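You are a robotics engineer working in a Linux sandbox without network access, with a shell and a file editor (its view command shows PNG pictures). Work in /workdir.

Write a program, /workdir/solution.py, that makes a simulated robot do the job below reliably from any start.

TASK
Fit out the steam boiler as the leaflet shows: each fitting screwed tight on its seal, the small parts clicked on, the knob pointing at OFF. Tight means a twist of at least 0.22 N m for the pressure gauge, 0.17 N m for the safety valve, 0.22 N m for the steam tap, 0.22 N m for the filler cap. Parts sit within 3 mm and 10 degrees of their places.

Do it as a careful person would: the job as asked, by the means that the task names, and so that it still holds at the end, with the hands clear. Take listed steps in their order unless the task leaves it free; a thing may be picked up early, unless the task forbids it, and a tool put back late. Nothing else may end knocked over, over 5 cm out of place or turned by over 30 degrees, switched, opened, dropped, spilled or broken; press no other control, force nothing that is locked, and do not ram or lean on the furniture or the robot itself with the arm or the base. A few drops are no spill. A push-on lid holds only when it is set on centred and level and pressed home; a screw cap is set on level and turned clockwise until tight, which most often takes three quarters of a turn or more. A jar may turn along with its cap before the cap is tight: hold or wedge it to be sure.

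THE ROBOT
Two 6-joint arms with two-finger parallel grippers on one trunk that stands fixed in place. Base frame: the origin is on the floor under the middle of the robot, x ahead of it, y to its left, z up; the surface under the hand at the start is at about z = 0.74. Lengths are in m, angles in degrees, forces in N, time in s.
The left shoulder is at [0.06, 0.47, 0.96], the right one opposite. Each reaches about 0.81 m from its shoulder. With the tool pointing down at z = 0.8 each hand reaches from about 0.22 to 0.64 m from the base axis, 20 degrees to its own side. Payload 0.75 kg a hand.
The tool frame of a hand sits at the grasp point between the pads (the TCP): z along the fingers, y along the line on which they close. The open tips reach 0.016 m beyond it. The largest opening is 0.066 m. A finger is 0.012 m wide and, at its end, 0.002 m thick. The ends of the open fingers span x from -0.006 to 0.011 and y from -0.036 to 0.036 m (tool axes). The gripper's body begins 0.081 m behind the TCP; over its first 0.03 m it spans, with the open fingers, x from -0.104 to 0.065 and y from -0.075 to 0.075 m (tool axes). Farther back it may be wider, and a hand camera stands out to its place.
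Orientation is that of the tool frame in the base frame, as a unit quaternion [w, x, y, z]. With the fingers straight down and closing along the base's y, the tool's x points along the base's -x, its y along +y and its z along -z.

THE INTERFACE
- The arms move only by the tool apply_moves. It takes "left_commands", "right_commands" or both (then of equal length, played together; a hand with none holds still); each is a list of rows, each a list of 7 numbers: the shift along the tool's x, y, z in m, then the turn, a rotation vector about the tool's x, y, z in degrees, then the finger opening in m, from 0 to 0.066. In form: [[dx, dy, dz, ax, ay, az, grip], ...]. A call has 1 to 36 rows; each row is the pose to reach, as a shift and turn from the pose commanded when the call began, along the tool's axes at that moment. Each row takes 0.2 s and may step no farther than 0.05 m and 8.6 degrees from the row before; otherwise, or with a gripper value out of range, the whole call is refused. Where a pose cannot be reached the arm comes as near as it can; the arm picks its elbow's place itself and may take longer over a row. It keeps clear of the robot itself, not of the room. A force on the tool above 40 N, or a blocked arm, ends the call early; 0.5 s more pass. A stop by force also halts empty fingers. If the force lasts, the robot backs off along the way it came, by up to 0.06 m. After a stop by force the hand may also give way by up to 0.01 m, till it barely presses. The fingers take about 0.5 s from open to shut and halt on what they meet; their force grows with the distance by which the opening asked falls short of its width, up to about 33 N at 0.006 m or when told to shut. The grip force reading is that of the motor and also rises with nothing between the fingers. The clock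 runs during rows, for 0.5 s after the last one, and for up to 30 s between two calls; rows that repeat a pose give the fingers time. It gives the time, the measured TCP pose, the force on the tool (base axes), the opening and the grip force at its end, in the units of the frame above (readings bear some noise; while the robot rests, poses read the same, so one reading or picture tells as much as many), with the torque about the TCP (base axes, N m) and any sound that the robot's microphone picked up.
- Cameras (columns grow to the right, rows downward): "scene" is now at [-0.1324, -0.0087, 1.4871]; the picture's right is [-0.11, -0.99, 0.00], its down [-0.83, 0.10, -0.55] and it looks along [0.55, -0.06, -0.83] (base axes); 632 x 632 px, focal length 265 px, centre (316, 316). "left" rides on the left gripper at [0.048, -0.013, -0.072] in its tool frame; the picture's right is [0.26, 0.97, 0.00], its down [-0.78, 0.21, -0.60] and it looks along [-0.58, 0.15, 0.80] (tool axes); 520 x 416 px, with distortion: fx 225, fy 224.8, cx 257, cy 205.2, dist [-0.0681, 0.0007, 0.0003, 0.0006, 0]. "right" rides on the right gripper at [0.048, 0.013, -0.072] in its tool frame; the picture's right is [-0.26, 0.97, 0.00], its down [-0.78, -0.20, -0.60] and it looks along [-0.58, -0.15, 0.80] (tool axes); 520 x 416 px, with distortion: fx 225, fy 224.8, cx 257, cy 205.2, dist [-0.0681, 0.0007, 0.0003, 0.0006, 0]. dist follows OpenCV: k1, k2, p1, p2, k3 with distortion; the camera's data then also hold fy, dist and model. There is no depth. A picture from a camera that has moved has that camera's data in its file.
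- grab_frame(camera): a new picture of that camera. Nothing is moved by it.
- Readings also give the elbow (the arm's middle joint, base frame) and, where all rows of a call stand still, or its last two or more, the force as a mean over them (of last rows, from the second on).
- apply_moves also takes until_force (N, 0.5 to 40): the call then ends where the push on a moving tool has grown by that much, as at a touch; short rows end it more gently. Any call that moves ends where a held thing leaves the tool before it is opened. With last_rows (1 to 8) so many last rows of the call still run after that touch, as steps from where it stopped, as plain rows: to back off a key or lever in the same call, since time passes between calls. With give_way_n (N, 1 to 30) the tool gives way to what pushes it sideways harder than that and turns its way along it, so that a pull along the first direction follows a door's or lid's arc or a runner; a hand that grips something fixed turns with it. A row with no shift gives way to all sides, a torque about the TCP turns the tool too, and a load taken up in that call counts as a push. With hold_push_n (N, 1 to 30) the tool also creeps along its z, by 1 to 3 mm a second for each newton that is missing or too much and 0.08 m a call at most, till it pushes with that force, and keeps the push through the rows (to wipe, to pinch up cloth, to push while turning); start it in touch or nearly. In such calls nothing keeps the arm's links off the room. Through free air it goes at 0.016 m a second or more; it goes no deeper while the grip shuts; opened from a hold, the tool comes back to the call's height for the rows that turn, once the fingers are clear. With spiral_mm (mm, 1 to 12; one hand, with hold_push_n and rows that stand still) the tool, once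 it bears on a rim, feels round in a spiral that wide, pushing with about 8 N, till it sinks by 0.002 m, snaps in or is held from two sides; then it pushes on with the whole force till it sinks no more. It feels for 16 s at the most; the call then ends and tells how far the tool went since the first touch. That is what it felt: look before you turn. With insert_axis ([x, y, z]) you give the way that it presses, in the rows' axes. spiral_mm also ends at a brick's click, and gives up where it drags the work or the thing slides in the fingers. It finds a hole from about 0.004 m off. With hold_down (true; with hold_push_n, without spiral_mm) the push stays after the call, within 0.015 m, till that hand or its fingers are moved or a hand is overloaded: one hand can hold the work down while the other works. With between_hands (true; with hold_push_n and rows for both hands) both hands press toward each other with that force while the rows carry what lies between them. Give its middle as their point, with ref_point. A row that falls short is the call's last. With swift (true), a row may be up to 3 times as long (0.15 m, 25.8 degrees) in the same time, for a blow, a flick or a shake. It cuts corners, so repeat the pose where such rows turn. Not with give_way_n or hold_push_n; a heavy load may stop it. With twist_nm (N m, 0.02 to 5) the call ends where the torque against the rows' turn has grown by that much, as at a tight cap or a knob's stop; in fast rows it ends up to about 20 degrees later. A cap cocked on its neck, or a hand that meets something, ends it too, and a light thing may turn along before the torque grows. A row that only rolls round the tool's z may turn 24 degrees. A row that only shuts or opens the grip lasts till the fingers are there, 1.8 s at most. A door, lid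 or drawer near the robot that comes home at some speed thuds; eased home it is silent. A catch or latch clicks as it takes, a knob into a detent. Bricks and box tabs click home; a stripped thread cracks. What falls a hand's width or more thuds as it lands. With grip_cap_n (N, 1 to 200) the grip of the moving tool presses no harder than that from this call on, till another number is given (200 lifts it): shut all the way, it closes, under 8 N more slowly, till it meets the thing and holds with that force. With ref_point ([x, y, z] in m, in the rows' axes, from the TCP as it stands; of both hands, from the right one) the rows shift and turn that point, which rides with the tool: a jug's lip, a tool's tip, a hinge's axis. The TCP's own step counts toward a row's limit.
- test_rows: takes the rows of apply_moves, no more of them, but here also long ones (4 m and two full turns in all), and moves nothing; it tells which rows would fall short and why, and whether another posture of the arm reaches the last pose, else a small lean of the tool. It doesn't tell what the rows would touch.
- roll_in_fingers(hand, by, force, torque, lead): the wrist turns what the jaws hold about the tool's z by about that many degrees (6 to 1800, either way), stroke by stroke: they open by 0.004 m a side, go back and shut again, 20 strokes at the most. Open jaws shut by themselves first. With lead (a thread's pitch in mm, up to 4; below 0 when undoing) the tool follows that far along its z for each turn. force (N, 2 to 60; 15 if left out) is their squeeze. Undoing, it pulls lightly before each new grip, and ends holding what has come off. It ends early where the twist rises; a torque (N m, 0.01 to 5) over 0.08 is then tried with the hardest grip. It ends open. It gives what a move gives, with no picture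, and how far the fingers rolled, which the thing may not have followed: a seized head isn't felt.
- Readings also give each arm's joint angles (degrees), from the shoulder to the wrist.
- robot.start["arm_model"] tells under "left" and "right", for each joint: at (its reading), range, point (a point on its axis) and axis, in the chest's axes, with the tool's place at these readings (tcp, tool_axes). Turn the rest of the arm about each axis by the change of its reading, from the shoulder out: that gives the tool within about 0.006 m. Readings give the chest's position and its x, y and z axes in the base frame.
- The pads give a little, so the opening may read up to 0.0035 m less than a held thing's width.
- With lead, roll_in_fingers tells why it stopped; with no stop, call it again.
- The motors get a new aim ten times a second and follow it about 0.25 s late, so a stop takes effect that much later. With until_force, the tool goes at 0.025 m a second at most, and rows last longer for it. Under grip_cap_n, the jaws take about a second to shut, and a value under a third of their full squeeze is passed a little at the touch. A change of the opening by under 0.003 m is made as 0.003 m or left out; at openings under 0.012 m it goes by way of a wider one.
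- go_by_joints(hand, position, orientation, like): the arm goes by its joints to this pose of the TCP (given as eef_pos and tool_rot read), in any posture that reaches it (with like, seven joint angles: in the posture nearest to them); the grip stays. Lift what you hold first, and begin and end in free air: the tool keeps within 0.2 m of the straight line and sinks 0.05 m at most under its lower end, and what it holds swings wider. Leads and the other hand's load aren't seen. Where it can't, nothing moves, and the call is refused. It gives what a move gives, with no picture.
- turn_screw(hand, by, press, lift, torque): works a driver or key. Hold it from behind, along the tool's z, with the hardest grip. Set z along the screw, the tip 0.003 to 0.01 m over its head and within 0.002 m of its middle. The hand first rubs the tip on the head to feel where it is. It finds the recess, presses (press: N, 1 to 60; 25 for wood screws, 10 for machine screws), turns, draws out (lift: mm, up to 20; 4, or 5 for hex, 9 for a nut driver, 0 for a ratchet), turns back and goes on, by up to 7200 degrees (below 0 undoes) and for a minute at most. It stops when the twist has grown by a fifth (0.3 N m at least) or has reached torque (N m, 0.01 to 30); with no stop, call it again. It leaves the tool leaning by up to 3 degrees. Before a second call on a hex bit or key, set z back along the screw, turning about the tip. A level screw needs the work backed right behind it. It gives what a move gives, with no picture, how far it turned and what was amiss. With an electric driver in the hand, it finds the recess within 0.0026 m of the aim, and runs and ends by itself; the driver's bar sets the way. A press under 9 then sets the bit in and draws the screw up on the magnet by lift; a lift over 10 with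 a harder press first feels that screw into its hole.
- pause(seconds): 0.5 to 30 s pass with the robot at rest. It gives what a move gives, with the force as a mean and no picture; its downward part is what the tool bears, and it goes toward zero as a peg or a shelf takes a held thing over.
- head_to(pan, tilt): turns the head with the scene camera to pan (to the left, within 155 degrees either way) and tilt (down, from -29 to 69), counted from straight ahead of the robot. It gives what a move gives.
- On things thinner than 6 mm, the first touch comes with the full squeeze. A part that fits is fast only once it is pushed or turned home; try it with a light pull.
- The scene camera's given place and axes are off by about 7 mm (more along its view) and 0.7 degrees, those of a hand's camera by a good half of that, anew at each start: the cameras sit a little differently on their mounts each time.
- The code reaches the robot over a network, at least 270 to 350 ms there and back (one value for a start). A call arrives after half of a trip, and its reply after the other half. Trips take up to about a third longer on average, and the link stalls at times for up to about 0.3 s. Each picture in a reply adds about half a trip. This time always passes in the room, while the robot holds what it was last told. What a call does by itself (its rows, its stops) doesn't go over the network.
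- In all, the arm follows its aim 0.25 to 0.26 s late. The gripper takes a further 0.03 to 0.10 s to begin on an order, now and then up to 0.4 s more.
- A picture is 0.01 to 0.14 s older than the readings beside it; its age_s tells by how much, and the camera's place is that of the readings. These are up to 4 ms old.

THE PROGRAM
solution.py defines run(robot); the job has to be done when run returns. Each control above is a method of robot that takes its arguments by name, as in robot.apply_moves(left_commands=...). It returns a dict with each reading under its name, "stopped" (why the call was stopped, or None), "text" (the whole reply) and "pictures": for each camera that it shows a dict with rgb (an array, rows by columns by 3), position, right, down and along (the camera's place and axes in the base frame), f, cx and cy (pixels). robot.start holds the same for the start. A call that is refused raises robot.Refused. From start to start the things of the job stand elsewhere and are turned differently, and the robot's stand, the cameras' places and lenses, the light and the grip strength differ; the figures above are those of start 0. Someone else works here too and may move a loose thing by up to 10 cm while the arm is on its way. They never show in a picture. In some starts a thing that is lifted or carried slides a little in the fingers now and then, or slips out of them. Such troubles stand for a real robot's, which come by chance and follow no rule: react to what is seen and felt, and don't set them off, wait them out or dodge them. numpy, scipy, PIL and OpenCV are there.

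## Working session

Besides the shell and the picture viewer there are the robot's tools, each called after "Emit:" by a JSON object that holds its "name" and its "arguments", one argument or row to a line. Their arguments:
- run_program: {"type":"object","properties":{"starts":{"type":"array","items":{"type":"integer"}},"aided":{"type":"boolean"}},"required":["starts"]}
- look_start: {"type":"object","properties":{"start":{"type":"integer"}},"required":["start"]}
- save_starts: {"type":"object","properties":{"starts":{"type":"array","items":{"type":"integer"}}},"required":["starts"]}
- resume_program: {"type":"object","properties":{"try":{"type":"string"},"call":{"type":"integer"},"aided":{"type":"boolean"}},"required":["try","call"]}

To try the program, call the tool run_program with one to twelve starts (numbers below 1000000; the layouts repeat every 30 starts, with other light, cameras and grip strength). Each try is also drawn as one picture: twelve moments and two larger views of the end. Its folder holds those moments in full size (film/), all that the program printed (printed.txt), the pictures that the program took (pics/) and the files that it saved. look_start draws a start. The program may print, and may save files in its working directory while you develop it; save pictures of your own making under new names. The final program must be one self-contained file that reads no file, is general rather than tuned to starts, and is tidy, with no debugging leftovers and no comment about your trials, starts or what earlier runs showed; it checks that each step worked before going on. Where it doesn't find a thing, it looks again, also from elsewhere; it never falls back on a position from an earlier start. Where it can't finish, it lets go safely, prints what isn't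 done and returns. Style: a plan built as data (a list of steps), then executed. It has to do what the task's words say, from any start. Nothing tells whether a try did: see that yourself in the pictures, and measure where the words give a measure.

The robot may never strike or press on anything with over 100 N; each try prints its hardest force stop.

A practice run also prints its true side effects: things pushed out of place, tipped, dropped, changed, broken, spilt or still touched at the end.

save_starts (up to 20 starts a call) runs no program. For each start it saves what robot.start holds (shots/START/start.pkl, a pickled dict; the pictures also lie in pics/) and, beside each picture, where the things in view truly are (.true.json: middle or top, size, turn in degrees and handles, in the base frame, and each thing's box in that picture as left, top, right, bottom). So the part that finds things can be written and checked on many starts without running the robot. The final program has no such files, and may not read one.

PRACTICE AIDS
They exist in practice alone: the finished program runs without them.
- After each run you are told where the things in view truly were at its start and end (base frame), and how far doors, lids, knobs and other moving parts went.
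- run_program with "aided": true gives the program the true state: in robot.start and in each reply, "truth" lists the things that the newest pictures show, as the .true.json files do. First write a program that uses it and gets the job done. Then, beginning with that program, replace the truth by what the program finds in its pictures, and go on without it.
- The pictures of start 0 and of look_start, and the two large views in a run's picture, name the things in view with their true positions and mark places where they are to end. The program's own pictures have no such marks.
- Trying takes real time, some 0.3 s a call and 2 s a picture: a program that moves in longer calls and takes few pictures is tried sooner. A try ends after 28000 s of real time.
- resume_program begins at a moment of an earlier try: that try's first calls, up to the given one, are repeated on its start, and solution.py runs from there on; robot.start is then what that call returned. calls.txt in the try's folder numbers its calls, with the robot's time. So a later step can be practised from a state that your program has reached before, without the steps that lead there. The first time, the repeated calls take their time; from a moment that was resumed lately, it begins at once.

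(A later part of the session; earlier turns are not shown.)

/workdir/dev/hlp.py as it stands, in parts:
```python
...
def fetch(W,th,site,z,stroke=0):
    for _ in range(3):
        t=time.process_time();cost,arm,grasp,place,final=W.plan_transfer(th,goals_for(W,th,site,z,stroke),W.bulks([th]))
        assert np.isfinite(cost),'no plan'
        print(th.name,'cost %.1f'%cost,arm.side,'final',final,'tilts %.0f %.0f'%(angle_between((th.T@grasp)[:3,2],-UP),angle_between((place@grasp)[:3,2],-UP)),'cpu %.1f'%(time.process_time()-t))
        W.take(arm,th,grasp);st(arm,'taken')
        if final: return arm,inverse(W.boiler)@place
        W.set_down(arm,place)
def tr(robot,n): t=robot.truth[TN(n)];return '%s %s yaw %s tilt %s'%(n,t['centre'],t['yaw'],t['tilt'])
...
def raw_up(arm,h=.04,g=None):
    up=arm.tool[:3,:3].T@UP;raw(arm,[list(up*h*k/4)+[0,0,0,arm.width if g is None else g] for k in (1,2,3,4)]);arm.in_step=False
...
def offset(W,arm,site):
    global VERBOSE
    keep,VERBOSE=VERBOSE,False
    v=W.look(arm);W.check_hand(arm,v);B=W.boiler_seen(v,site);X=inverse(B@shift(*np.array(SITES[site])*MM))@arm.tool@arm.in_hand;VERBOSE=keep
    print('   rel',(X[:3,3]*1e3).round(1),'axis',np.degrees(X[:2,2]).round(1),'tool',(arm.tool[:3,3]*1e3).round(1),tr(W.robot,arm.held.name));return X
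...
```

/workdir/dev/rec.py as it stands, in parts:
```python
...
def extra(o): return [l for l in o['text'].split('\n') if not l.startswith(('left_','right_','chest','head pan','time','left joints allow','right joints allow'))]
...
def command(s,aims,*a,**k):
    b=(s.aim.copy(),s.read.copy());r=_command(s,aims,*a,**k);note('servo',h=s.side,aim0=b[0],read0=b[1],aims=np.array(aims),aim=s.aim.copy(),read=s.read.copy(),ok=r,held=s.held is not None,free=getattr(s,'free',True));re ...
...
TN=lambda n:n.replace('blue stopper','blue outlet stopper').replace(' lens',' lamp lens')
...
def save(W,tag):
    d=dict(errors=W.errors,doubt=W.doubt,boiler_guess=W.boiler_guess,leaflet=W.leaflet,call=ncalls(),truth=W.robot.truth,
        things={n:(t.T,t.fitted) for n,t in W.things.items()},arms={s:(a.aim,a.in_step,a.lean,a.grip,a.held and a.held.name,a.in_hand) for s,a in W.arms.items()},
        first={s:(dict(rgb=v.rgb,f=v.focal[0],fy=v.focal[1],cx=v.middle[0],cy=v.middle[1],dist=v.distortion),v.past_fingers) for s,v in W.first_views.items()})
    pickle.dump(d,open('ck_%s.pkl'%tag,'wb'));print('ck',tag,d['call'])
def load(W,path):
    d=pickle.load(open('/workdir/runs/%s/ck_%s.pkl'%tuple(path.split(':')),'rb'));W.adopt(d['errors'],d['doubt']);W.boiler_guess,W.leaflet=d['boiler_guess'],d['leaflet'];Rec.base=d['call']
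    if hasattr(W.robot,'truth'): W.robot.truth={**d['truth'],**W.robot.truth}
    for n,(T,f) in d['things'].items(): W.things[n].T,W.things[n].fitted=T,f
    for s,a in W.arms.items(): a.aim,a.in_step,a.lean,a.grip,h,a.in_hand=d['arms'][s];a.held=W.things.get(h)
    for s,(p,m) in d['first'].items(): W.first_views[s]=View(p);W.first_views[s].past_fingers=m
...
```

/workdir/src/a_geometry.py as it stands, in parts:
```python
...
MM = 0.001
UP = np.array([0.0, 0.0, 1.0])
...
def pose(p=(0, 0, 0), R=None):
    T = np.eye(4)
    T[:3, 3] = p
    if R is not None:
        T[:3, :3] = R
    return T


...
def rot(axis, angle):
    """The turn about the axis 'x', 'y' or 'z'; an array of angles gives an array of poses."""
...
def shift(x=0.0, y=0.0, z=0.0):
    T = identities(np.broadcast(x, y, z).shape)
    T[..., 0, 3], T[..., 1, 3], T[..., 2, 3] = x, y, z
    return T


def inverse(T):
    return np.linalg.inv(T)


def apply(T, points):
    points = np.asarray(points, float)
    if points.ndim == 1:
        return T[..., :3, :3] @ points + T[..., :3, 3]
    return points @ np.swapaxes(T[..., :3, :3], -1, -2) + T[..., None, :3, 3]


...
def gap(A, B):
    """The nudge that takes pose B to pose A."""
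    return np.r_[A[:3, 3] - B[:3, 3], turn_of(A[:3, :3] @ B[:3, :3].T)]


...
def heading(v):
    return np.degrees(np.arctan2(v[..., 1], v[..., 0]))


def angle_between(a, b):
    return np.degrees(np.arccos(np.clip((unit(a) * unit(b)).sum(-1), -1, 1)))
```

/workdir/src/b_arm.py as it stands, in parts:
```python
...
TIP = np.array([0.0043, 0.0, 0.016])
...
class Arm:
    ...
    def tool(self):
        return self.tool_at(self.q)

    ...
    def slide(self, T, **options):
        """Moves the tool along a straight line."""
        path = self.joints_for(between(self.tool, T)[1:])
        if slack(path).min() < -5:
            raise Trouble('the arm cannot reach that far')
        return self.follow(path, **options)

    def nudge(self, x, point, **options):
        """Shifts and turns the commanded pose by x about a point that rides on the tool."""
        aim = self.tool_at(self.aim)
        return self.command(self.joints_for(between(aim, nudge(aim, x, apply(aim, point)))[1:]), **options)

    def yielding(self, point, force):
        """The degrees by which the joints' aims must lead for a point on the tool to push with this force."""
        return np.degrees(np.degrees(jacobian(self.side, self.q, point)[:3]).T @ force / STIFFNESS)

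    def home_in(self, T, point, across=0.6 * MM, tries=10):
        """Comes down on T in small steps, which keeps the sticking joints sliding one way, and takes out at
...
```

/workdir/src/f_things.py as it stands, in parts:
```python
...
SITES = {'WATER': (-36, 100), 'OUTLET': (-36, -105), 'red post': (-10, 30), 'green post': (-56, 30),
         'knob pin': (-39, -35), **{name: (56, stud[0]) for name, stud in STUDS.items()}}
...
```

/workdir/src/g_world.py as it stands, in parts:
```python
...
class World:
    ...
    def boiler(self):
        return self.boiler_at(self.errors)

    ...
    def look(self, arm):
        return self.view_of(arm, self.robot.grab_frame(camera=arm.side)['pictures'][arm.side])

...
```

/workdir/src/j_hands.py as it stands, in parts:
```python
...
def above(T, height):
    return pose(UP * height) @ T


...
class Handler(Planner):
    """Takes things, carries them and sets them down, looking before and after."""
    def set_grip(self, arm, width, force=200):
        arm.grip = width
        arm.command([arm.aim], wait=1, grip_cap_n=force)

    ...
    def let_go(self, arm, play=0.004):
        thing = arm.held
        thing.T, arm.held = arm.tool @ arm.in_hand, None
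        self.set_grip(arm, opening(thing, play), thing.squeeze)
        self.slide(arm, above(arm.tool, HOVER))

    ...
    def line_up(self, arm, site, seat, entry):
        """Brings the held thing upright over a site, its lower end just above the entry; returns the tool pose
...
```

```bash
cd /workdir; cat src/i_grasps.py src/j_hands.py; cat dev/rec.py dev/hlp.py dev/e13.py mk.sh
```

```text
# ---------------------------------------------------------------------------- choosing how to take a thing

LEANS = np.arange(-135, 136, 7.5)
PINCH = TIP - [0, 0, 0.007]
HOVER = 0.04
REGRASP_COST = 2.0


def grasps(thing):
    """Tool poses in the thing's frame, by their lean from its axis and their azimuth about it."""
    return shift(z=thing.hold[0] * MM) @ rot('z', AZIMUTHS) @ rot('y', 180 - LEANS[:, None]) @ pose(-PINCH)


def opening(thing, play):
    return min(WIDE, 2 * (thing.hold[1] * MM + play))


def awkwardness(arm, tools, width, bulks, lifts=(0, 0.015, HOVER)):
    """The cost of coming straight down to each tool pose; infinite where there is no reach or no room."""
    flat = tools.reshape(-1, 4, 4)
    cost = (angle_between(flat[:, :3, 2], -UP) / 60) ** 2
    cost[cost > 1.4] = np.inf
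    spare, room = np.full(len(flat), 99.0), np.full(len(flat), 1.0)
    for lift in lifts:
        open_ = np.isfinite(cost)
        spare[open_] = np.minimum(spare[open_], slack(arm.joints_for(pose(UP * lift) @ flat[open_])))
        cost[spare < 0] = np.inf
    for lift in lifts:
        open_ = np.isfinite(cost)
        if open_.any():
            room[open_] = np.minimum(room[open_], clearance(pose(UP * lift) @ flat[open_], hand_balls(width), bulks))
        cost[room < 1 * MM] = np.inf
    return (cost + ramp(spare, 16, 0) ** 2 + 2 * ramp(room, 9 * MM, 0) ** 2).reshape(tools.shape[:-2])


class Planner(Mover):
    """Chooses the arm, the grasp and any stop on the table by which a thing gets to its place."""

    def grasp_costs(self, thing, T, bulks, play=0.006):
        tools = T @ grasps(thing)
        return np.array([awkwardness(arm, tools, opening(thing, play), bulks) for arm in self.arms.values()])

    def by_spin(self, thing, T, spins, bulks, stroke=0):
        """The poses that T gives at these steps of spin, and what each grasp costs there."""
        costs = self.grasp_costs(thing, T, bulks, 0.004)
        costs = np.max([np.roll(costs, k, -1) for k in range(stroke + 1)], 0)
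        return [(T @ rot('z', AZIMUTHS[k]), np.roll(costs, -k, -1)) for k in spins]

    def free_spots(self, thing, bulks):
        """Free places on the table: one between the arms and one in front of each."""
        points = np.c_[GRID[8::3, ::3].reshape(-1, 2), np.full(GRID[8::3, ::3].size // 2, TABLE + 0.01)]
        room = np.min([bulk.distance(points) for bulk in bulks], 0) - thing.shape.radius
        crowding = np.where(room > 0.006, 0.08 * ramp(room, 0.05, 0), np.inf)
        far = [norm(points - SHOULDER[side], axis=1) for side in SIDES]
        wishes = [np.maximum(*far)] + [norm(points[:, :2] - (0.42, 0.33 * SIGN[side]), axis=1) / 3 for side in SIDES]
        return [points[np.argmin(wish + crowding), :2] for wish in wishes]

    def stops(self, thing, bulks):
        """The poses in which the thing could be set down on its way, with the grasps' costs."""
        every, found = range(len(AZIMUTHS)), []
        for x, y in self.free_spots(thing, bulks):
            for tilt in thing.tilts:
                T = thing.resting(tilt, 0, 0, TABLE)
                if tilt == 0:
                    found += self.by_spin(thing, shift(x, y) @ T, every, bulks)
                elif tilt < 160 and thing.period != 360:
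                    for yaw in range(0, 360, 30):
                        found += self.by_spin(thing, shift(x, y) @ rot('z', yaw) @ T, every, bulks)
                elif tilt < 160 and abs(angle_between(thing.T[:3, 2], UP) - tilt) < 15:
                    T = T @ rot('z', 180 - heading(thing.T[2, :2]))
                    for yaw in range(0, 360, 30):
                        found += self.by_spin(thing, shift(x, y) @ rot('z', yaw) @ T, [0], bulks)
        return found

    def plan_transfer(self, thing, goals, bulks):
        """The first carry of the cheapest way to one of the goals: cost, arm, grasp, pose to set the thing at,
        and whether that is a goal."""
        G, step = grasps(thing), thing.hold[2]
        fits = clearance(shift(z=2) @ G, hand_balls(opening(thing, 0.002)),
                         [bulk.moved(shift(z=2)) for bulk in thing.bulks]).reshape(G.shape[:2]) > 0
        fits &= (AZIMUTHS % step == 0) if step else True
        taking = self.grasp_costs(thing, thing.T, bulks + [bulk.moved(thing.T) for bulk in thing.bulks])
        own = np.where(fits, 0, np.inf)
        places = goals
        onward = np.array([cost for _, cost in goals]) + own
        if (taking + onward).min() > REGRASP_COST + 1:
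            stops = self.stops(thing, bulks)
            places, there = goals + stops, np.array([cost for _, cost in stops], np.float32) + own.astype(np.float32)
            for _ in range(2):
                rest = (there + onward.min(0)).min((1, 2, 3), keepdims=True)
                onward = np.vstack([onward[:len(goals)], there + rest + REGRASP_COST])
        total = taking + onward
        place, side, lean, azimuth = np.unravel_index(total.argmin(), total.shape)
        return total.min(), self.arms[SIDES[side]], G[lean, azimuth], places[place][0], place < len(goals)


# ---------------------------------------------------------------------------- taking and setting down


def above(T, height):
    return pose(UP * height) @ T


def unspun(T, like):
    """T turned about its own axis to be as near as it can to another pose."""
    return T @ rot('z', heading(T[:3, :3].T @ like[:3, 0]))


class Handler(Planner):
    """Takes things, carries them and sets them down, looking before and after."""

    def set_grip(self, arm, width, force=200):
        arm.grip = width
        arm.command([arm.aim], wait=1, grip_cap_n=force)

    def confirm(self, thing, views):
        """Refits a resting thing to close views of it."""
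        doubt = self.rest_doubt(thing, thing.T, 0.003, 4) * [1, 1, 1, 1.5, 1.5, 1, 1]
        T, outlines = self.refine(thing, thing.T, views, doubt, reaches=(9, 7, 5, 3, 2, 2))
        self.report('confirm', thing, T, views, outlines)
        if agreement(outlines) < 0.25:
            raise Trouble(f'the {thing.name} is not where it was')
        thing.T = T

    def take(self, arm, thing, grasp):
        planned, views = thing.T, []
        arm.grip = opening(thing, 0.007)
        self.go(arm, arm.joints_for(above(planned @ grasp, HOVER)))
        for height in (0.016, 0.008):
            views.append(self.look(arm))
            self.confirm(thing, views)
            target = (thing.T if thing.hold[2] else unspun(thing.T, planned)) @ grasp
            self.slide(arm, above(target, height), 0.1)
        arm.home_in(target, PINCH, 0.8 * MM)
        self.set_grip(arm, 0, thing.squeeze)
        if abs(arm.width + 0.001 - 2 * thing.hold[1] * MM) > 0.005:
            raise Trouble(f'the fingers missed the {thing.name}')
        in_hand = inverse(arm.tool) @ thing.T
        arm.held, arm.in_hand = thing, shift(y=-apply(in_hand, UP * thing.hold[0] * MM)[1]) @ in_hand
        self.slide(arm, above(arm.tool, HOVER), 0.12)
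        self.check_hand(arm, self.look(arm))

    def slide(self, arm, T, pace=0.3):
        if not arm.slide(T, pace=pace):
            raise Trouble(f'the {arm.side} arm was stopped')

    def check_hand(self, arm, view):
        """Measures how the held thing sits between the fingers."""
        thing, back, guess = arm.held, inverse(arm.mount), arm.in_hand
        pinch, doubt = apply(inverse(guess), PINCH), np.array([2 * MM, 0.5 * MM, 2 * MM, 1.5, 5, 1.5, 4])
        target = (view, thing.shape, lambda x: back @ vary(guess, pinch, x), self.bodies(view, [thing]))
        x, _, outlines = fit([target], np.diag(doubt) ** 2, reaches=(9, 7, 5, 3, 2, 2))
        self.report('hand', thing, arm.tool @ vary(guess, pinch, x), [view], outlines)
        if agreement(outlines) < 0.2:
            raise Trouble(f'the {thing.name} is not seen in the hand')
        arm.in_hand = view.in_hand = vary(guess, pinch, x)

    def let_go(self, arm, play=0.004):
        thing = arm.held
        thing.T, arm.held = arm.tool @ arm.in_hand, None
        self.set_grip(arm, opening(thing, play), thing.squeeze)
        self.slide(arm, above(arm.tool, HOVER))

    def set_down(self, arm, place):
        """Sets the held thing on the table."""
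        tip = apply(arm.in_hand, arm.held.middle)
        self.go(arm, arm.joints_for(above(place @ inverse(arm.in_hand), HOVER)))
        self.check_hand(arm, self.look(arm))
        target = place @ inverse(arm.in_hand)
        self.slide(arm, above(target, 0.008), 0.15)
        arm.home_in(above(target, -0.0005), tip, 3 * MM, tries=6)
        thing = arm.held
        self.let_go(arm)
        thing.T = place
        self.confirm(thing, [self.look(arm)])

    def boiler_seen(self, view, site):
        """The boiler's pose as this one view shows it, which holds for small moves of that arm."""
        guess, back, centre = self.boiler, inverse(self.camera(view)), np.r_[SITES[site], 0] * MM
        doubt = np.array([1.5 * MM] * 3 + [0.5] * 3 + [0.01])
        target = (view, BOILER, lambda x: back @ vary(guess, centre, x), self.boiler_target(view)[3])
        x, _, outlines = fit([target], np.diag(doubt) ** 2, reaches=(5, 3, 2, 2))
        self.report('boiler', None, x, [view], outlines)
        return vary(guess, centre, x)

    def line_up(self, arm, site, seat, entry):
        """Brings the held thing upright over a site, its lower end just above the entry; returns the tool pose
        at which it would sit on its seat, given in the boiler's frame."""
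        clear = entry - seat[2, 3]
        self.go(arm, arm.joints_for(above(self.boiler @ seat @ inverse(arm.in_hand), clear + 0.035)))
        for height in (0.016, 0.008):
            view = self.look(arm)
            self.check_hand(arm, view)
            seated = self.boiler_seen(view, site) @ seat @ inverse(arm.in_hand)
            self.slide(arm, above(seated, clear + height), 0.1)
        arm.home_in(above(seated, clear + 0.0015), arm.in_hand[:3, 3])
        return seated


import pickle, time, traceback
np.set_printoptions(precision=2, suppress=True, linewidth=200)
LOG=[]
class Rec:
    def __init__(s,r): s._r=r;s.start=r.start;s.Refused=r.Refused;s.last=r.start;s.truth={};LOG.append(('start',{},s._strip(r.start)))
    def _strip(s,o):
        d={k:v for k,v in o.items() if k!='pictures'}
        t=o.get('truth') or []
        if isinstance(t,dict): t=t.get('things',[])
        for a in t: s.truth[a['name']]=a
        if 'time' in o: s.time=o['time']
        d['pictures']={c:{k:v for k,v in p.items() if k!='rgb'} for c,p in o.get('pictures',{}).items()};return d
    def __getattr__(s,n):
        def f(**k):
            o=getattr(s._r,n)(**k);LOG.append((n,k,s._strip(o)));s.last=o
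            if o.get('stopped') and 'left the tool' not in o['stopped'] or 'out of reach' in o['text']: print('!!',ncalls(),(o.get('stopped') or str(extra(o)))[:90])
            return o
        return f
def extra(o): return [l for l in o['text'].split('\n') if not l.startswith(('left_','right_','chest','head pan','time','left joints allow','right joints allow'))]
def note(tag,**k): LOG.append(('note:'+tag,k,{}))
_command=Arm.command
def command(s,aims,*a,**k):
    b=(s.aim.copy(),s.read.copy());r=_command(s,aims,*a,**k);note('servo',h=s.side,aim0=b[0],read0=b[1],aims=np.array(aims),aim=s.aim.copy(),read=s.read.copy(),ok=r,held=s.held is not None,free=getattr(s,'free',True));return r
Arm.command=command
def run(robot):
    try: main(Rec(robot))
    except Exception: print(traceback.format_exc()[-1500:])
    finally: pickle.dump(LOG,open('log.pkl','wb'))
TN=lambda n:n.replace('blue stopper','blue outlet stopper').replace(' lens',' lamp lens')
def ncalls(): return sum(1 for n,_,_ in LOG if not n.startswith('note') and n!='start')+Rec.base
Rec.base=0
def save(W,tag):
    d=dict(errors=W.errors,doubt=W.doubt,boiler_guess=W.boiler_guess,leaflet=W.leaflet,call=ncalls(),truth=W.robot.truth,
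        things={n:(t.T,t.fitted) for n,t in W.things.items()},arms={s:(a.aim,a.in_step,a.lean,a.grip,a.held and a.held.name,a.in_hand) for s,a in W.arms.items()},
        first={s:(dict(rgb=v.rgb,f=v.focal[0],fy=v.focal[1],cx=v.middle[0],cy=v.middle[1],dist=v.distortion),v.past_fingers) for s,v in W.first_views.items()})
    pickle.dump(d,open('ck_%s.pkl'%tag,'wb'));print('ck',tag,d['call'])
def load(W,path):
    d=pickle.load(open('/workdir/runs/%s/ck_%s.pkl'%tuple(path.split(':')),'rb'));W.adopt(d['errors'],d['doubt']);W.boiler_guess,W.leaflet=d['boiler_guess'],d['leaflet'];Rec.base=d['call']
    if hasattr(W.robot,'truth'): W.robot.truth={**d['truth'],**W.robot.truth}
    for n,(T,f) in d['things'].items(): W.things[n].T,W.things[n].fitted=T,f
    for s,a in W.arms.items(): a.aim,a.in_step,a.lean,a.grip,h,a.in_hand=d['arms'][s];a.held=W.things.get(h)
    for s,(p,m) in d['first'].items(): W.first_views[s]=View(p);W.first_views[s].past_fingers=m
NREP=[0]
def _report(W,kind,th,T,views,outs):
    v=views[-1];o=outs[-1];NREP[0]+=1
    note('fit',kind=kind,name=th and th.name,T=T,agree=agreement(outs),k=NREP[0],errors=W.errors,boiler=W.boiler,q=W.arms[v.side].q,side=v.side,in_hand=W.arms[v.side].in_hand)
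    if th is None: s='%s'%(T[:6]*[1e3,1e3,1e3,1,1,1]).round(1)
    else:
        old=th.T if kind=='confirm' else W.arms[v.side].tool@W.arms[v.side].in_hand
        g=gap(T@pose(th.middle),old@pose(th.middle));t=W.robot.truth.get(TN(th.name),{})
        s='%s d=%s tilt %.1f (%s)'%(th.name,(g*[1e3,1e3,1e3,1,1,1]).round(1),angle_between(T[:3,2],UP),t.get('tilt'))
    if VERBOSE: print(' #%d %s %.2f %s'%(NREP[0],kind,agreement(outs),s))
    if th is not None and o.count and VERBOSE:
        uv=v.project(o.points);a,b=uv.min(0),uv.max(0);m=(a+b)/2;k=150/(max((b-a).max(),30)*.8)
        im=cv2.warpAffine(v.rgb[:,:,::-1].copy(),np.array([[k,0,150-k*m[0]],[0,k,150-k*m[1]]]),(300,300),flags=cv2.INTER_CUBIC)
        for p,g in zip(uv,o.weight*(np.abs(o.offset)<.8)): cv2.circle(im,tuple(((p-m)*k+150).round().astype(int)),1,(255,255,0) if g>.25 else (255,0,255),-1)
        im=np.ascontiguousarray(im[::-1,::-1]);cv2.putText(im,'%d %s %.2f'%(NREP[0],kind,agreement(outs)),(3,14),0,.5,(255,255,255),1);cv2.imwrite('fit%03d.jpg'%NREP[0],im)
VERBOSE=True
World.report=_report
def st(arm,tag): print(' ',tag,'t%.0f w %.1f g %.1f F'%(arm.robot.time,arm.width*1e3,arm.squeeze),arm.force.round(0),[l for l in extra(arm.reply) if l.strip()][:3])
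def goals_for(W,th,site,z,stroke=0):
    seat=shift(*np.array(SITES[site])*MM,z*MM)
    return W.by_spin(th,W.boiler@seat,range(24),W.bulks([th]),stroke)
def fetch(W,th,site,z,stroke=0):
    for _ in range(3):
        t=time.process_time();cost,arm,grasp,place,final=W.plan_transfer(th,goals_for(W,th,site,z,stroke),W.bulks([th]))
        assert np.isfinite(cost),'no plan'
        print(th.name,'cost %.1f'%cost,arm.side,'final',final,'tilts %.0f %.0f'%(angle_between((th.T@grasp)[:3,2],-UP),angle_between((place@grasp)[:3,2],-UP)),'cpu %.1f'%(time.process_time()-t))
        W.take(arm,th,grasp);st(arm,'taken')
        if final: return arm,inverse(W.boiler)@place
        W.set_down(arm,place)
def tr(robot,n): t=robot.truth[TN(n)];return '%s %s yaw %s tilt %s'%(n,t['centre'],t['yaw'],t['tilt'])
def raw(arm,rows,**k):
    r=arm.robot.apply_moves(**{arm.side+'_commands':rows},**k);arm.take_reading(r);print('  raw',{a:np.round(b,2).tolist() for a,b in k.items()},'t%.0f'%r['time'],(arm.tool[:3,3]*1e3).round(1),'w %.1f'%(arm.width*1e3),arm.force.round(0),[l for l in extra(r) if l.strip()][:3]);return r
def top_look(W,arm,p,d=0.11):
    best=None
    for az in range(0,360,10):
        for tl in (0,8,16):
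          for a2 in range(0,360 if tl else 1,45):
            C=pose(p)@rot('z',a2)@rot('y',tl)@rot('z',az)@rot('x',180)@shift(z=-d);T=C@inverse(arm.mount);q=arm.joints_for(T)
            s=min(slack(q),8)-tl*3
            if slack(q)>0 and (best is None or s>best[0]) and clearance(T,hand_balls(WIDE),W.bulks())[0]>.008: best=(s,q,tl)
    print('top look tilt',best[2]);arm.grip=WIDE;W.go(arm,best[1]);return W.look(arm)
def raw_up(arm,h=.04,g=None):
    up=arm.tool[:3,:3].T@UP;raw(arm,[list(up*h*k/4)+[0,0,0,arm.width if g is None else g] for k in (1,2,3,4)]);arm.in_step=False
def last_fit(run,kind,k=-1):
    return [kw for n,kw,o in pickle.load(open('/workdir/runs/%s/log.pkl'%run,'rb')) if n=='note:fit' and kw['kind']==kind][k]
def offset(W,arm,site):
    global VERBOSE
    keep,VERBOSE=VERBOSE,False
    v=W.look(arm);W.check_hand(arm,v);B=W.boiler_seen(v,site);X=inverse(B@shift(*np.array(SITES[site])*MM))@arm.tool@arm.in_hand;VERBOSE=keep
    print('   rel',(X[:3,3]*1e3).round(1),'axis',np.degrees(X[:2,2]).round(1),'tool',(arm.tool[:3,3]*1e3).round(1),tr(W.robot,arm.held.name));return X
def approach(W,th,deeper=0):
    g=W.by_spin(th,above(th.T,.05),[0],[]);cost,arm,grasp,place,final=W.plan_transfer(th,g,W.bulks([th]))
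    planned, views = th.T, []
    arm.grip = opening(th, 0.007);W.go(arm, arm.joints_for(above(planned @ grasp, HOVER)))
    for height in (0.016, 0.008):
        views.append(W.look(arm));W.confirm(th, views);target = above(unspun(th.T, planned) @ grasp,-deeper);W.slide(arm, above(target, height), 0.1)
    arm.home_in(target, PINCH, 0.8 * MM);return arm
def zz(arm,n,z0): t=arm.robot.truth[TN(n)];print('   up %.1f w %.1f g %.1f ring %s tilt %s'%((arm.tool[2,3]-z0)*1e3,arm.width*1e3,arm.squeeze,t['centre'],t['tilt']))
def push(W,arm,n,forces,look=False):
    base=arm.aim.copy();p=arm.in_hand[:3,3];T0=arm.tool@arm.in_hand
    for f in forces:
        ok=arm.command([base+arm.yielding(p,-UP*f)],pace=.1);t=W.robot.truth[TN(n)]
        print('   push',f,(gap(arm.tool@arm.in_hand,T0)*[1e3,1e3,1e3,1,1,1]).round(1),'F',arm.force.round(0),t['centre'],t['tilt'],[l for l in extra(arm.reply) if l.strip()][:2])
        if not ok: break
    return base
def main(robot):
    global VERBOSE
    VERBOSE=False
    W=Handler(robot);load(W,'044_start0:lens');n='green lens';th=W.things[n];arm=W.arms['left' if W.arms['left'].held else 'right'];site='green post'
    W.set_grip(arm,0,200);seat=inverse(W.boiler)@arm.tool@arm.in_hand;seat=shift(*np.array(SITES[site])*MM,0.0005)@rot('z',heading(seat[:2,0]))
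    for off in ((0,0),(1.5,0),(0,-2),(-2,1)):
        seated=W.line_up(arm,site,shift(*np.array(off)*MM)@seat,9.6*MM);offset(W,arm,site)
        down=(arm.tool[:3,:3].T@-UP).tolist();raw(arm,[[0]*7]*5,hold_push_n=15,spiral_mm=4,insert_axis=down);X=offset(W,arm,site)
        raw_up(arm,.05,0);print(tr(robot,n),arm.width)
        if arm.width<.015 or robot.truth[TN(n)]['tilt']>15: break
#!/bin/bash
# usage: mk.sh experiment.py  -> builds solution.py from src + recorder + experiment
cd /workdir && cat src/[a-y]_*.py dev/rec.py dev/hlp.py dev/$1 > solution.py && python3 -c "import ast;ast.parse(open('solution.py').read())"
```

```bash
cd /workdir; python3 -c "
import json
d=json.load(open('shots/0/pics/000_scene.true.json')) if __import__('os').path.exists('shots/0/pics/000_scene.true.json') else None
import glob
print(glob.glob('shots/0/*'),glob.glob('shots/0/pics/*'))
t=d['things'] if isinstance(d,dict) else d
for a in t: print({k:v for k,v in a.items() if k not in('box',)})
"; ls runs/044_start0/ runs/044_start0/pics | head -80
```

```text
['shots/0/start.pkl', 'shots/0/pics'] ['shots/0/pics/000_scene.png', 'shots/0/pics/000_left.json', 'shots/0/pics/000_left.png', 'shots/0/pics/000_scene.json', 'shots/0/pics/000_scene.true.json', 'shots/0/pics/000_right.true.json', 'shots/0/pics/000_right.png', 'shots/0/pics/000_left.true.json', 'shots/0/pics/000_right.json']
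{'name': 'blue seal', 'centre': [0.454, 0.379, 0.764], 'size': [0.024, 0.024, 0.004], 'yaw': -118.0, 'tilt': 0, 'foot_top_z': [0.762, 0.766]}
{'name': 'red seal', 'centre': [0.421, 0.317, 0.764], 'size': [0.027, 0.027, 0.004], 'yaw': -118.0, 'tilt': 0, 'foot_top_z': [0.762, 0.766]}
{'name': 'green seal', 'centre': [0.52, 0.344, 0.764], 'size': [0.03, 0.03, 0.004], 'yaw': -118.0, 'tilt': 0, 'foot_top_z': [0.762, 0.766]}
{'name': 'black seal', 'centre': [0.487, 0.282, 0.764], 'size': [0.052, 0.052, 0.004], 'yaw': -118.0, 'tilt': 0, 'foot_top_z': [0.762, 0.766]}
{'name': 'strainer', 'centre': [0.291, 0.23, 0.759], 'size': [0.036, 0.036, 0.038], 'yaw': 105.0, 'tilt': 0, 'foot_top_z': [0.74, 0.778]}
{'name': 'pressure gauge', 'centre': [0.568, -0.437, 0.762], 'size': [0.05, 0.05, 0.045], 'yaw': 49.0, 'tilt': 0, 'foot_top_z': [0.74, 0.785]}
{'name': 'safety valve', 'centre': [0.642, -0.297, 0.753], 'size': [0.025, 0.028, 0.066], 'yaw': 118.0, 'tilt': 89, 'foot_top_z': [0.74, 0.765]}
{'name': 'steam tap', 'centre': [0.306, -0.402, 0.751], 'size': [0.04, 0.032, 0.057], 'yaw': 27.0, 'tilt': 95, 'foot_top_z': [0.726, 0.777]}
{'name': 'filler cap', 'centre': [0.57, -0.311, 0.773], 'size': [0.05, 0.05, 0.046], 'yaw': 96.0, 'tilt': 0, 'foot_top_z': [0.75, 0.796]}
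{'name': 'red handwheel', 'centre': [0.374, -0.261, 0.748], 'size': [0.039, 0.039, 0.016], 'yaw': -95.0, 'tilt': 0, 'foot_top_z': [0.74, 0.756]}
{'name': 'green lamp lens', 'centre': [0.317, -0.006, 0.748], 'size': [0.02, 0.02, 0.017], 'yaw': -40.0, 'tilt': 0, 'foot_top_z': [0.74, 0.757]}
{'name': 'heat knob', 'centre': [0.69, -0.181, 0.75], 'size': [0.033, 0.033, 0.02], 'yaw': -176.0, 'tilt': 0, 'foot_top_z': [0.74, 0.76]}
{'name': 'blue outlet stopper', 'centre': [0.388, -0.465, 0.75], 'size': [0.02, 0.02, 0.036], 'yaw': -123.0, 'tilt': 91, 'foot_top_z': [0.738, 0.762]}
{'name': 'stopper stand', 'centre': [0.305, -0.205, 0.75], 'size': [0.044, 0.044, 0.02], 'yaw': -90.0, 'tilt': 0, 'foot_top_z': [0.74, 0.76]}
{'name': 'seal board', 'centre': [0.473, 0.329, 0.754], 'size': [0.16, 0.16, 0.028], 'yaw': -118.0, 'tilt': 0, 'foot_top_z': [0.74, 0.768]}
runs/044_start0/:
calls.txt
ck_lens.pkl
film
film.png
fit001.jpg
fit002.jpg
fit003.jpg
fit004.jpg
fit006.jpg
log.pkl
pics
printed.txt
solution.py

runs/044_start0/pics:
071_right.json
071_right.png
075_left.json
075_left.png
077_left.json
077_left.png
089_left.json
089_left.png
091_left.json
091_left.png
093_left.json
093_left.png
107_left.json
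107_left.png
116_left.json
116_left.png
120_left.json
120_left.png
122_left.json
122_left.png
```

View /workdir/start0/pics/000_scene.png

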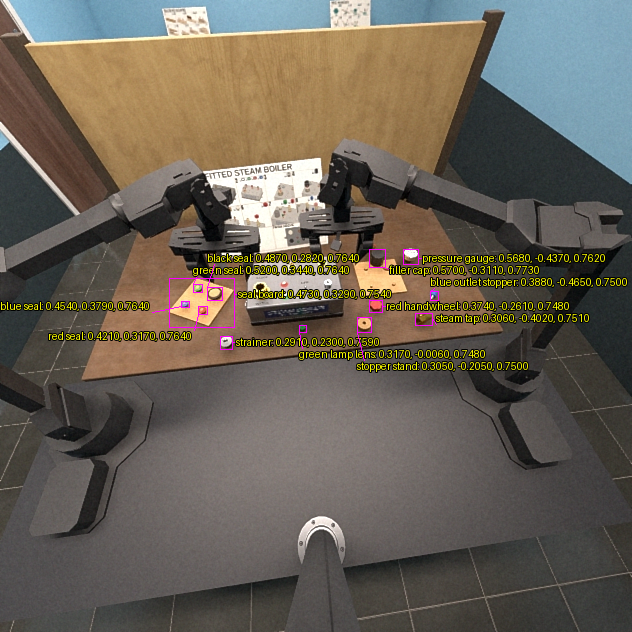

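```bash
cd /workdir; cat > dev/e14.py <<'EOF'
def sounds(arm): return [l for l in extra(arm.reply) if l.strip()][:2]
def main(robot):
    global VERBOSE
    VERBOSE=False
    W=Handler(robot);load(W,'044_start0:lens');n='green lens';th=W.things[n];arm=W.arms['left' if W.arms['left'].held else 'right'];site='green post'
    print('in hand',(arm.in_hand[:3,3]*1e3).round(1),angle_between(arm.tool[:3,2],-UP))
    seat=inverse(W.boiler)@arm.tool@arm.in_hand;seat=shift(*np.array(SITES[site])*MM,0.0005)@rot('z',heading(seat[:2,0]))
    seated=W.line_up(arm,site,seat,9.6*MM);offset(W,arm,site)
    p=arm.in_hand[:3,3]
    for k in range(6):
        e=gap(seated@pose(p),arm.tool@pose(p))
        arm.nudge(np.r_[.5*e[:2],-.002,0,0,0],p);t=robot.truth[TN(n)];print('  step',(gap(arm.tool@pose(p),seated@pose(p))*[1e3,1e3,1e3,1,1,1]).round(1),t['centre'],t['tilt'],arm.force.round(0))
        if (arm.tool[2,3]-seated[2,3])<.003: break
    X=offset(W,arm,site);save(W,'on')
    if X[2,3]>.006: return
    W.let_go(arm);print(tr(robot,n))
    W.set_grip(arm,0);top=apply(W.boiler@seat,UP*.017);T=arm.tool;T=pose(top-apply(T,TIP))@T
    W.slide(arm,above(T,.01),.1);arm.home_in(above(T,.003),TIP);save(W,'press')
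    base=arm.aim.copy()
    for f in (3,6,10,14,18,22,26,30,35,40):
        ok=arm.command([base+arm.yielding(TIP,-UP*f)],pace=.1);t=robot.truth[TN(n)]
        print('   push',f,((apply(arm.tool,TIP)-top)*1e3).round(1),'F',arm.force.round(0),t['centre'],t['tilt'],sounds(arm))
        if not ok or 'click' in arm.reply['text']: break
    arm.command([base],pace=.2);raw_up(arm);W.look(arm)
EOF
./mk.sh e14.py
```

```text
(no output)
```

Emit:
{"name": "resume_program", "arguments": {
  "try": "044_start0",
  "call": 83,
  "aided": true
}}

```text
start 0: the program ran to its end; ended at 228 s after 39 calls; force stops 1, the hardest at 40 N; side effects: none; picture: runs/046_start0/film.png
truly, at the start (base frame, m): blue seal middle [0.454, 0.379, 0.764], turned -118.0 degrees; red seal middle [0.421, 0.317, 0.764], turned -118.0 degrees; green seal middle [0.52, 0.344, 0.764], turned -118.0 degrees; black seal middle [0.487, 0.282, 0.764], turned -118.0 degrees; strainer middle [0.291, 0.23, 0.759], turned 105.0 degrees; pressure gauge middle [0.568, -0.437, 0.762], turned 49.0 degrees; safety valve middle [0.642, -0.297, 0.753], turned 118.0 degrees; steam tap middle [0.306, -0.402, 0.751], turned 27.0 degrees; filler cap middle [0.57, -0.311, 0.773], turned 96.0 degrees; red handwheel middle [0.374, -0.261, 0.748], turned -95.0 degrees; green lamp lens middle [0.317, -0.006, 0.748], turned -40.0 degrees; heat knob middle [0.69, -0.181, 0.75], turned -176.0 degrees; blue outlet stopper middle [0.388, -0.465, 0.75], turned -123.0 degrees; stopper stand middle [0.305, -0.205, 0.75], turned -90.0 degrees; seal board middle [0.473, 0.329, 0.754], turned -118.0 degrees
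truly, at the end (base frame, m): blue seal middle [0.454, 0.379, 0.764], turned -118.0 degrees; red seal middle [0.421, 0.317, 0.764], turned -118.0 degrees; green seal middle [0.52, 0.344, 0.764], turned -118.0 degrees; black seal middle [0.487, 0.282, 0.764], turned -118.0 degrees; strainer middle [0.291, 0.23, 0.759], turned 105.0 degrees; pressure gauge middle [0.568, -0.437, 0.762], turned 49.0 degrees; safety valve middle [0.642, -0.297, 0.753], turned 118.0 degrees; steam tap middle [0.306, -0.402, 0.751], turned 27.0 degrees; filler cap middle [0.57, -0.311, 0.773], turned 96.0 degrees; red handwheel middle [0.374, -0.261, 0.748], turned -95.0 degrees; green lamp lens middle [0.383, 0.035, 0.849], turned -43.0 degrees; heat knob middle [0.69, -0.181, 0.75], turned -176.0 degrees; blue outlet stopper middle [0.388, -0.465, 0.75], turned -123.0 degrees; stopper stand middle [0.305, -0.205, 0.75], turned -90.0 degrees; seal board middle [0.473, 0.329, 0.754], turned -118.0 degrees; fitting board middle [0.5, -0.305, 0.75], turned -90.0 degrees
in hand [ 4.4  0.3 18.2] 8.313224046903462
   rel [ 0.5  0.3 12. ] axis [-0.2 -0. ] tool [380.9  35.1 869.2] green lens [0.382, 0.036, 0.862] yaw -49.0 tilt 1
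  step [-0.1  0.7  9.6  0.   0.1  0. ] [0.382, 0.036, 0.861] 1 [ 3. -3.  6.]
  step [-0.2  0.8  6.7  0.2  0.2  0. ] [0.381, 0.036, 0.858] 1 [1. 0. 5.]
  step [0.2 0.1 6.  0.  0.1 0. ] [0.382, 0.035, 0.857] 1 [ 1. -1.  5.]
  step [ 0.8  0.   3.4  0.   0.  -0.1] [0.382, 0.035, 0.854] 1 [ 5. -5.  6.]
  step [ 0.5 -0.2  1.7 -0.2  0.1 -0. ] [0.382, 0.035, 0.853] 1 [-1.  3.  4.]
   rel [ 1.6 -0.4  1.8] axis [-0.5  0.1] tool [381.3  34.6 859.5] green lens [0.382, 0.035, 0.853] yaw -49.0 tilt 1
ck on 98
green lens [0.383, 0.035, 0.85] yaw -45.0 tilt 0
ck press 110
   push 3 [ 0.1  0.5 -0.5] F [-10.  14.   4.] [0.383, 0.035, 0.85] 0 []
   push 6 [-0.   0.4 -0.6] F [-11.  16.   5.] [0.383, 0.035, 0.85] 1 []
   push 10 [-0.6  0.7 -1.3] F [-11.  15.   7.] [0.383, 0.035, 0.849] 3 []
   push 14 [-0.3  0.7 -1.8] F [-4.  5. 16.] [0.383, 0.035, 0.849] 0 ['heard: snap']
   push 18 [-0.3  0.8 -1.8] F [-8. 12. 15.] [0.383, 0.035, 0.849] 0 []
   push 22 [-0.2  0.7 -1.9] F [ 2. -1. 22.] [0.383, 0.035, 0.849] 0 []
   push 26 [-0.3  0.8 -1.9] F [-8. 13. 19.] [0.383, 0.035, 0.849] 1 []
   push 30 [-0.3  0.8 -2. ] F [-4.  6. 21.] [0.383, 0.035, 0.849] 1 []
!! 119 stopped in row 2 (left hand): the force on the tool passed its limit at 40 N (the readings
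   push 35 [-1.  -0.2 -1.4] F [-8. 10. -2.] [0.383, 0.035, 0.849] 0 ['stops so far: 1, the hardest at 40 N', 'stopped in row 2 (left hand): the force on the tool passed its limit at 40 N (the readings are from after the stop); the commanded pose is now the measured one']
  raw {} t227 [384.5  35.3 901.3] w 0.0 [-1.  0. -9.] ['stops so far: 1, the hardest at 40 N']
```

```bash
cd /workdir; cat >> dev/hlp.py <<'EOF'
def sounds(arm): return [l for l in extra(arm.reply) if l.strip() and 'stops so far' not in l][:2]
def fresh(robot,ck='013_start0:survey'):
    W=Handler(robot);load(W,ck)
    if ck.startswith('013'): W.boiler_guess=above(W.boiler_guess,.001)
    return W
def lower(W,arm,seated,n,steps,dz=.003):
    p=arm.in_hand[:3,3];last=9
    for k in range(steps):
        e=gap(seated@pose(p),arm.tool@pose(p))
        arm.nudge(np.r_[.5*e[:2],-dz,.3*e[3:]],p);t=W.robot.truth[TN(n)];print('  step',(gap(arm.tool@pose(p),seated@pose(p))*[1e3,1e3,1e3,1,1,1]).round(1),t['centre'],t['yaw'],t['tilt'],arm.force.round(0),sounds(arm))
        h=arm.tool[2,3]
        if k>1 and abs(hs[-2]-h)<.0007 : break
        hs=[h,h] if k==0 else hs+[h]
def held(W): return W.arms['left' if W.arms['left'].held else 'right']
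EOF
cat > dev/e15.py <<'EOF'
def main(robot):
    global VERBOSE
    W=fresh(robot);n='filler cap';th=W.things[n];site='WATER'
    arm,seat=fetch(W,th,site,8.6,2);save(W,'held')
    seated=W.line_up(arm,site,seat,31*MM);offset(W,arm,site);save(W,'over')
    lower(W,arm,seated,n,14);offset(W,arm,site);save(W,'on')
EOF
./mk.sh e15.py
```

```text
(no output)
```

Emit:
{"name": "resume_program", "arguments": {
  "try": "013_start0",
  "call": 52,
  "aided": true
}}

```text
start 0: the program ran to its end; ended at 135 s after 0 calls; force stops 0; side effects: none; picture: runs/047_start0/film.png
truly, at the start (base frame, m): blue seal middle [0.454, 0.379, 0.764], turned -118.0 degrees; red seal middle [0.421, 0.317, 0.764], turned -118.0 degrees; green seal middle [0.52, 0.344, 0.764], turned -118.0 degrees; black seal middle [0.487, 0.282, 0.764], turned -118.0 degrees; strainer middle [0.291, 0.23, 0.759], turned 105.0 degrees; pressure gauge middle [0.568, -0.437, 0.762], turned 49.0 degrees; safety valve middle [0.642, -0.297, 0.753], turned 118.0 degrees; steam tap middle [0.306, -0.402, 0.751], turned 27.0 degrees; filler cap middle [0.57, -0.311, 0.773], turned 96.0 degrees; red handwheel middle [0.374, -0.261, 0.748], turned -95.0 degrees; green lamp lens middle [0.317, -0.006, 0.748], turned -40.0 degrees; heat knob middle [0.69, -0.181, 0.75], turned -176.0 degrees; blue outlet stopper middle [0.388, -0.465, 0.75], turned -123.0 degrees; stopper stand middle [0.305, -0.205, 0.75], turned -90.0 degrees; seal board middle [0.473, 0.329, 0.754], turned -118.0 degrees
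truly, at the end (base frame, m): blue seal middle [0.454, 0.379, 0.764], turned -118.0 degrees; red seal middle [0.421, 0.317, 0.764], turned -118.0 degrees; green seal middle [0.52, 0.344, 0.764], turned -118.0 degrees; black seal middle [0.487, 0.282, 0.764], turned -118.0 degrees; strainer middle [0.291, 0.23, 0.759], turned 105.0 degrees; pressure gauge middle [0.568, -0.437, 0.762], turned 49.0 degrees; safety valve middle [0.642, -0.297, 0.753], turned 118.0 degrees; steam tap middle [0.306, -0.402, 0.751], turned 27.0 degrees; filler cap middle [0.57, -0.311, 0.773], turned 96.0 degrees; red handwheel middle [0.374, -0.261, 0.748], turned -95.0 degrees; green lamp lens middle [0.317, -0.006, 0.748], turned -40.0 degrees; heat knob middle [0.69, -0.181, 0.75], turned -176.0 degrees; blue outlet stopper middle [0.388, -0.465, 0.75], turned -123.0 degrees; fitting board middle [0.5, -0.305, 0.75], turned -90.0 degrees; seal board middle [0.473, 0.329, 0.754], turned -118.0 degrees; stopper stand middle [0.305, -0.205, 0.75], turned -90.0 degrees
Traceback (most recent call last):
  File "solution.py", line 1501, in run
    try: main(Rec(robot))
         ~~~~^^^^^^^^^^^^
  File "solution.py", line 1600, in main
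    arm,seat=fetch(W,th,site,8.6,2);save(W,'held')
             ~~~~~^^^^^^^^^^^^^^^^^
  File "solution.py", line 1541, in fetch
    t=time.process_time();cost,arm,grasp,place,final=W.plan_transfer(th,goals_for(W,th,site,z,stroke),W.bulks([th]))
                                                     ~~~~~~~~~~~~~~~^^^^^^^^^^^^^^^^^^^^^^^^^^^^^^^^^^^^^^^^^^^^^^^^
  File "solution.py", line 1358, in plan_transfer
    taking = self.grasp_costs(thing, thing.T, bulks + [bulk.moved(thing.T) for bulk in thing.bulks])
                                                       ~~~~~~~~~~^^^^^^^^^
  File "solution.py", line 298, in moved
    return Bulk(T @ self.T, self.half, self.round)
                ~~^~~~~~~~
ValueError: matmul: Input operand 0 does not have enough dimensions (has 0, gufunc core with signature (n?,k),(k,m?)->(n?,m?) requires 1)
```

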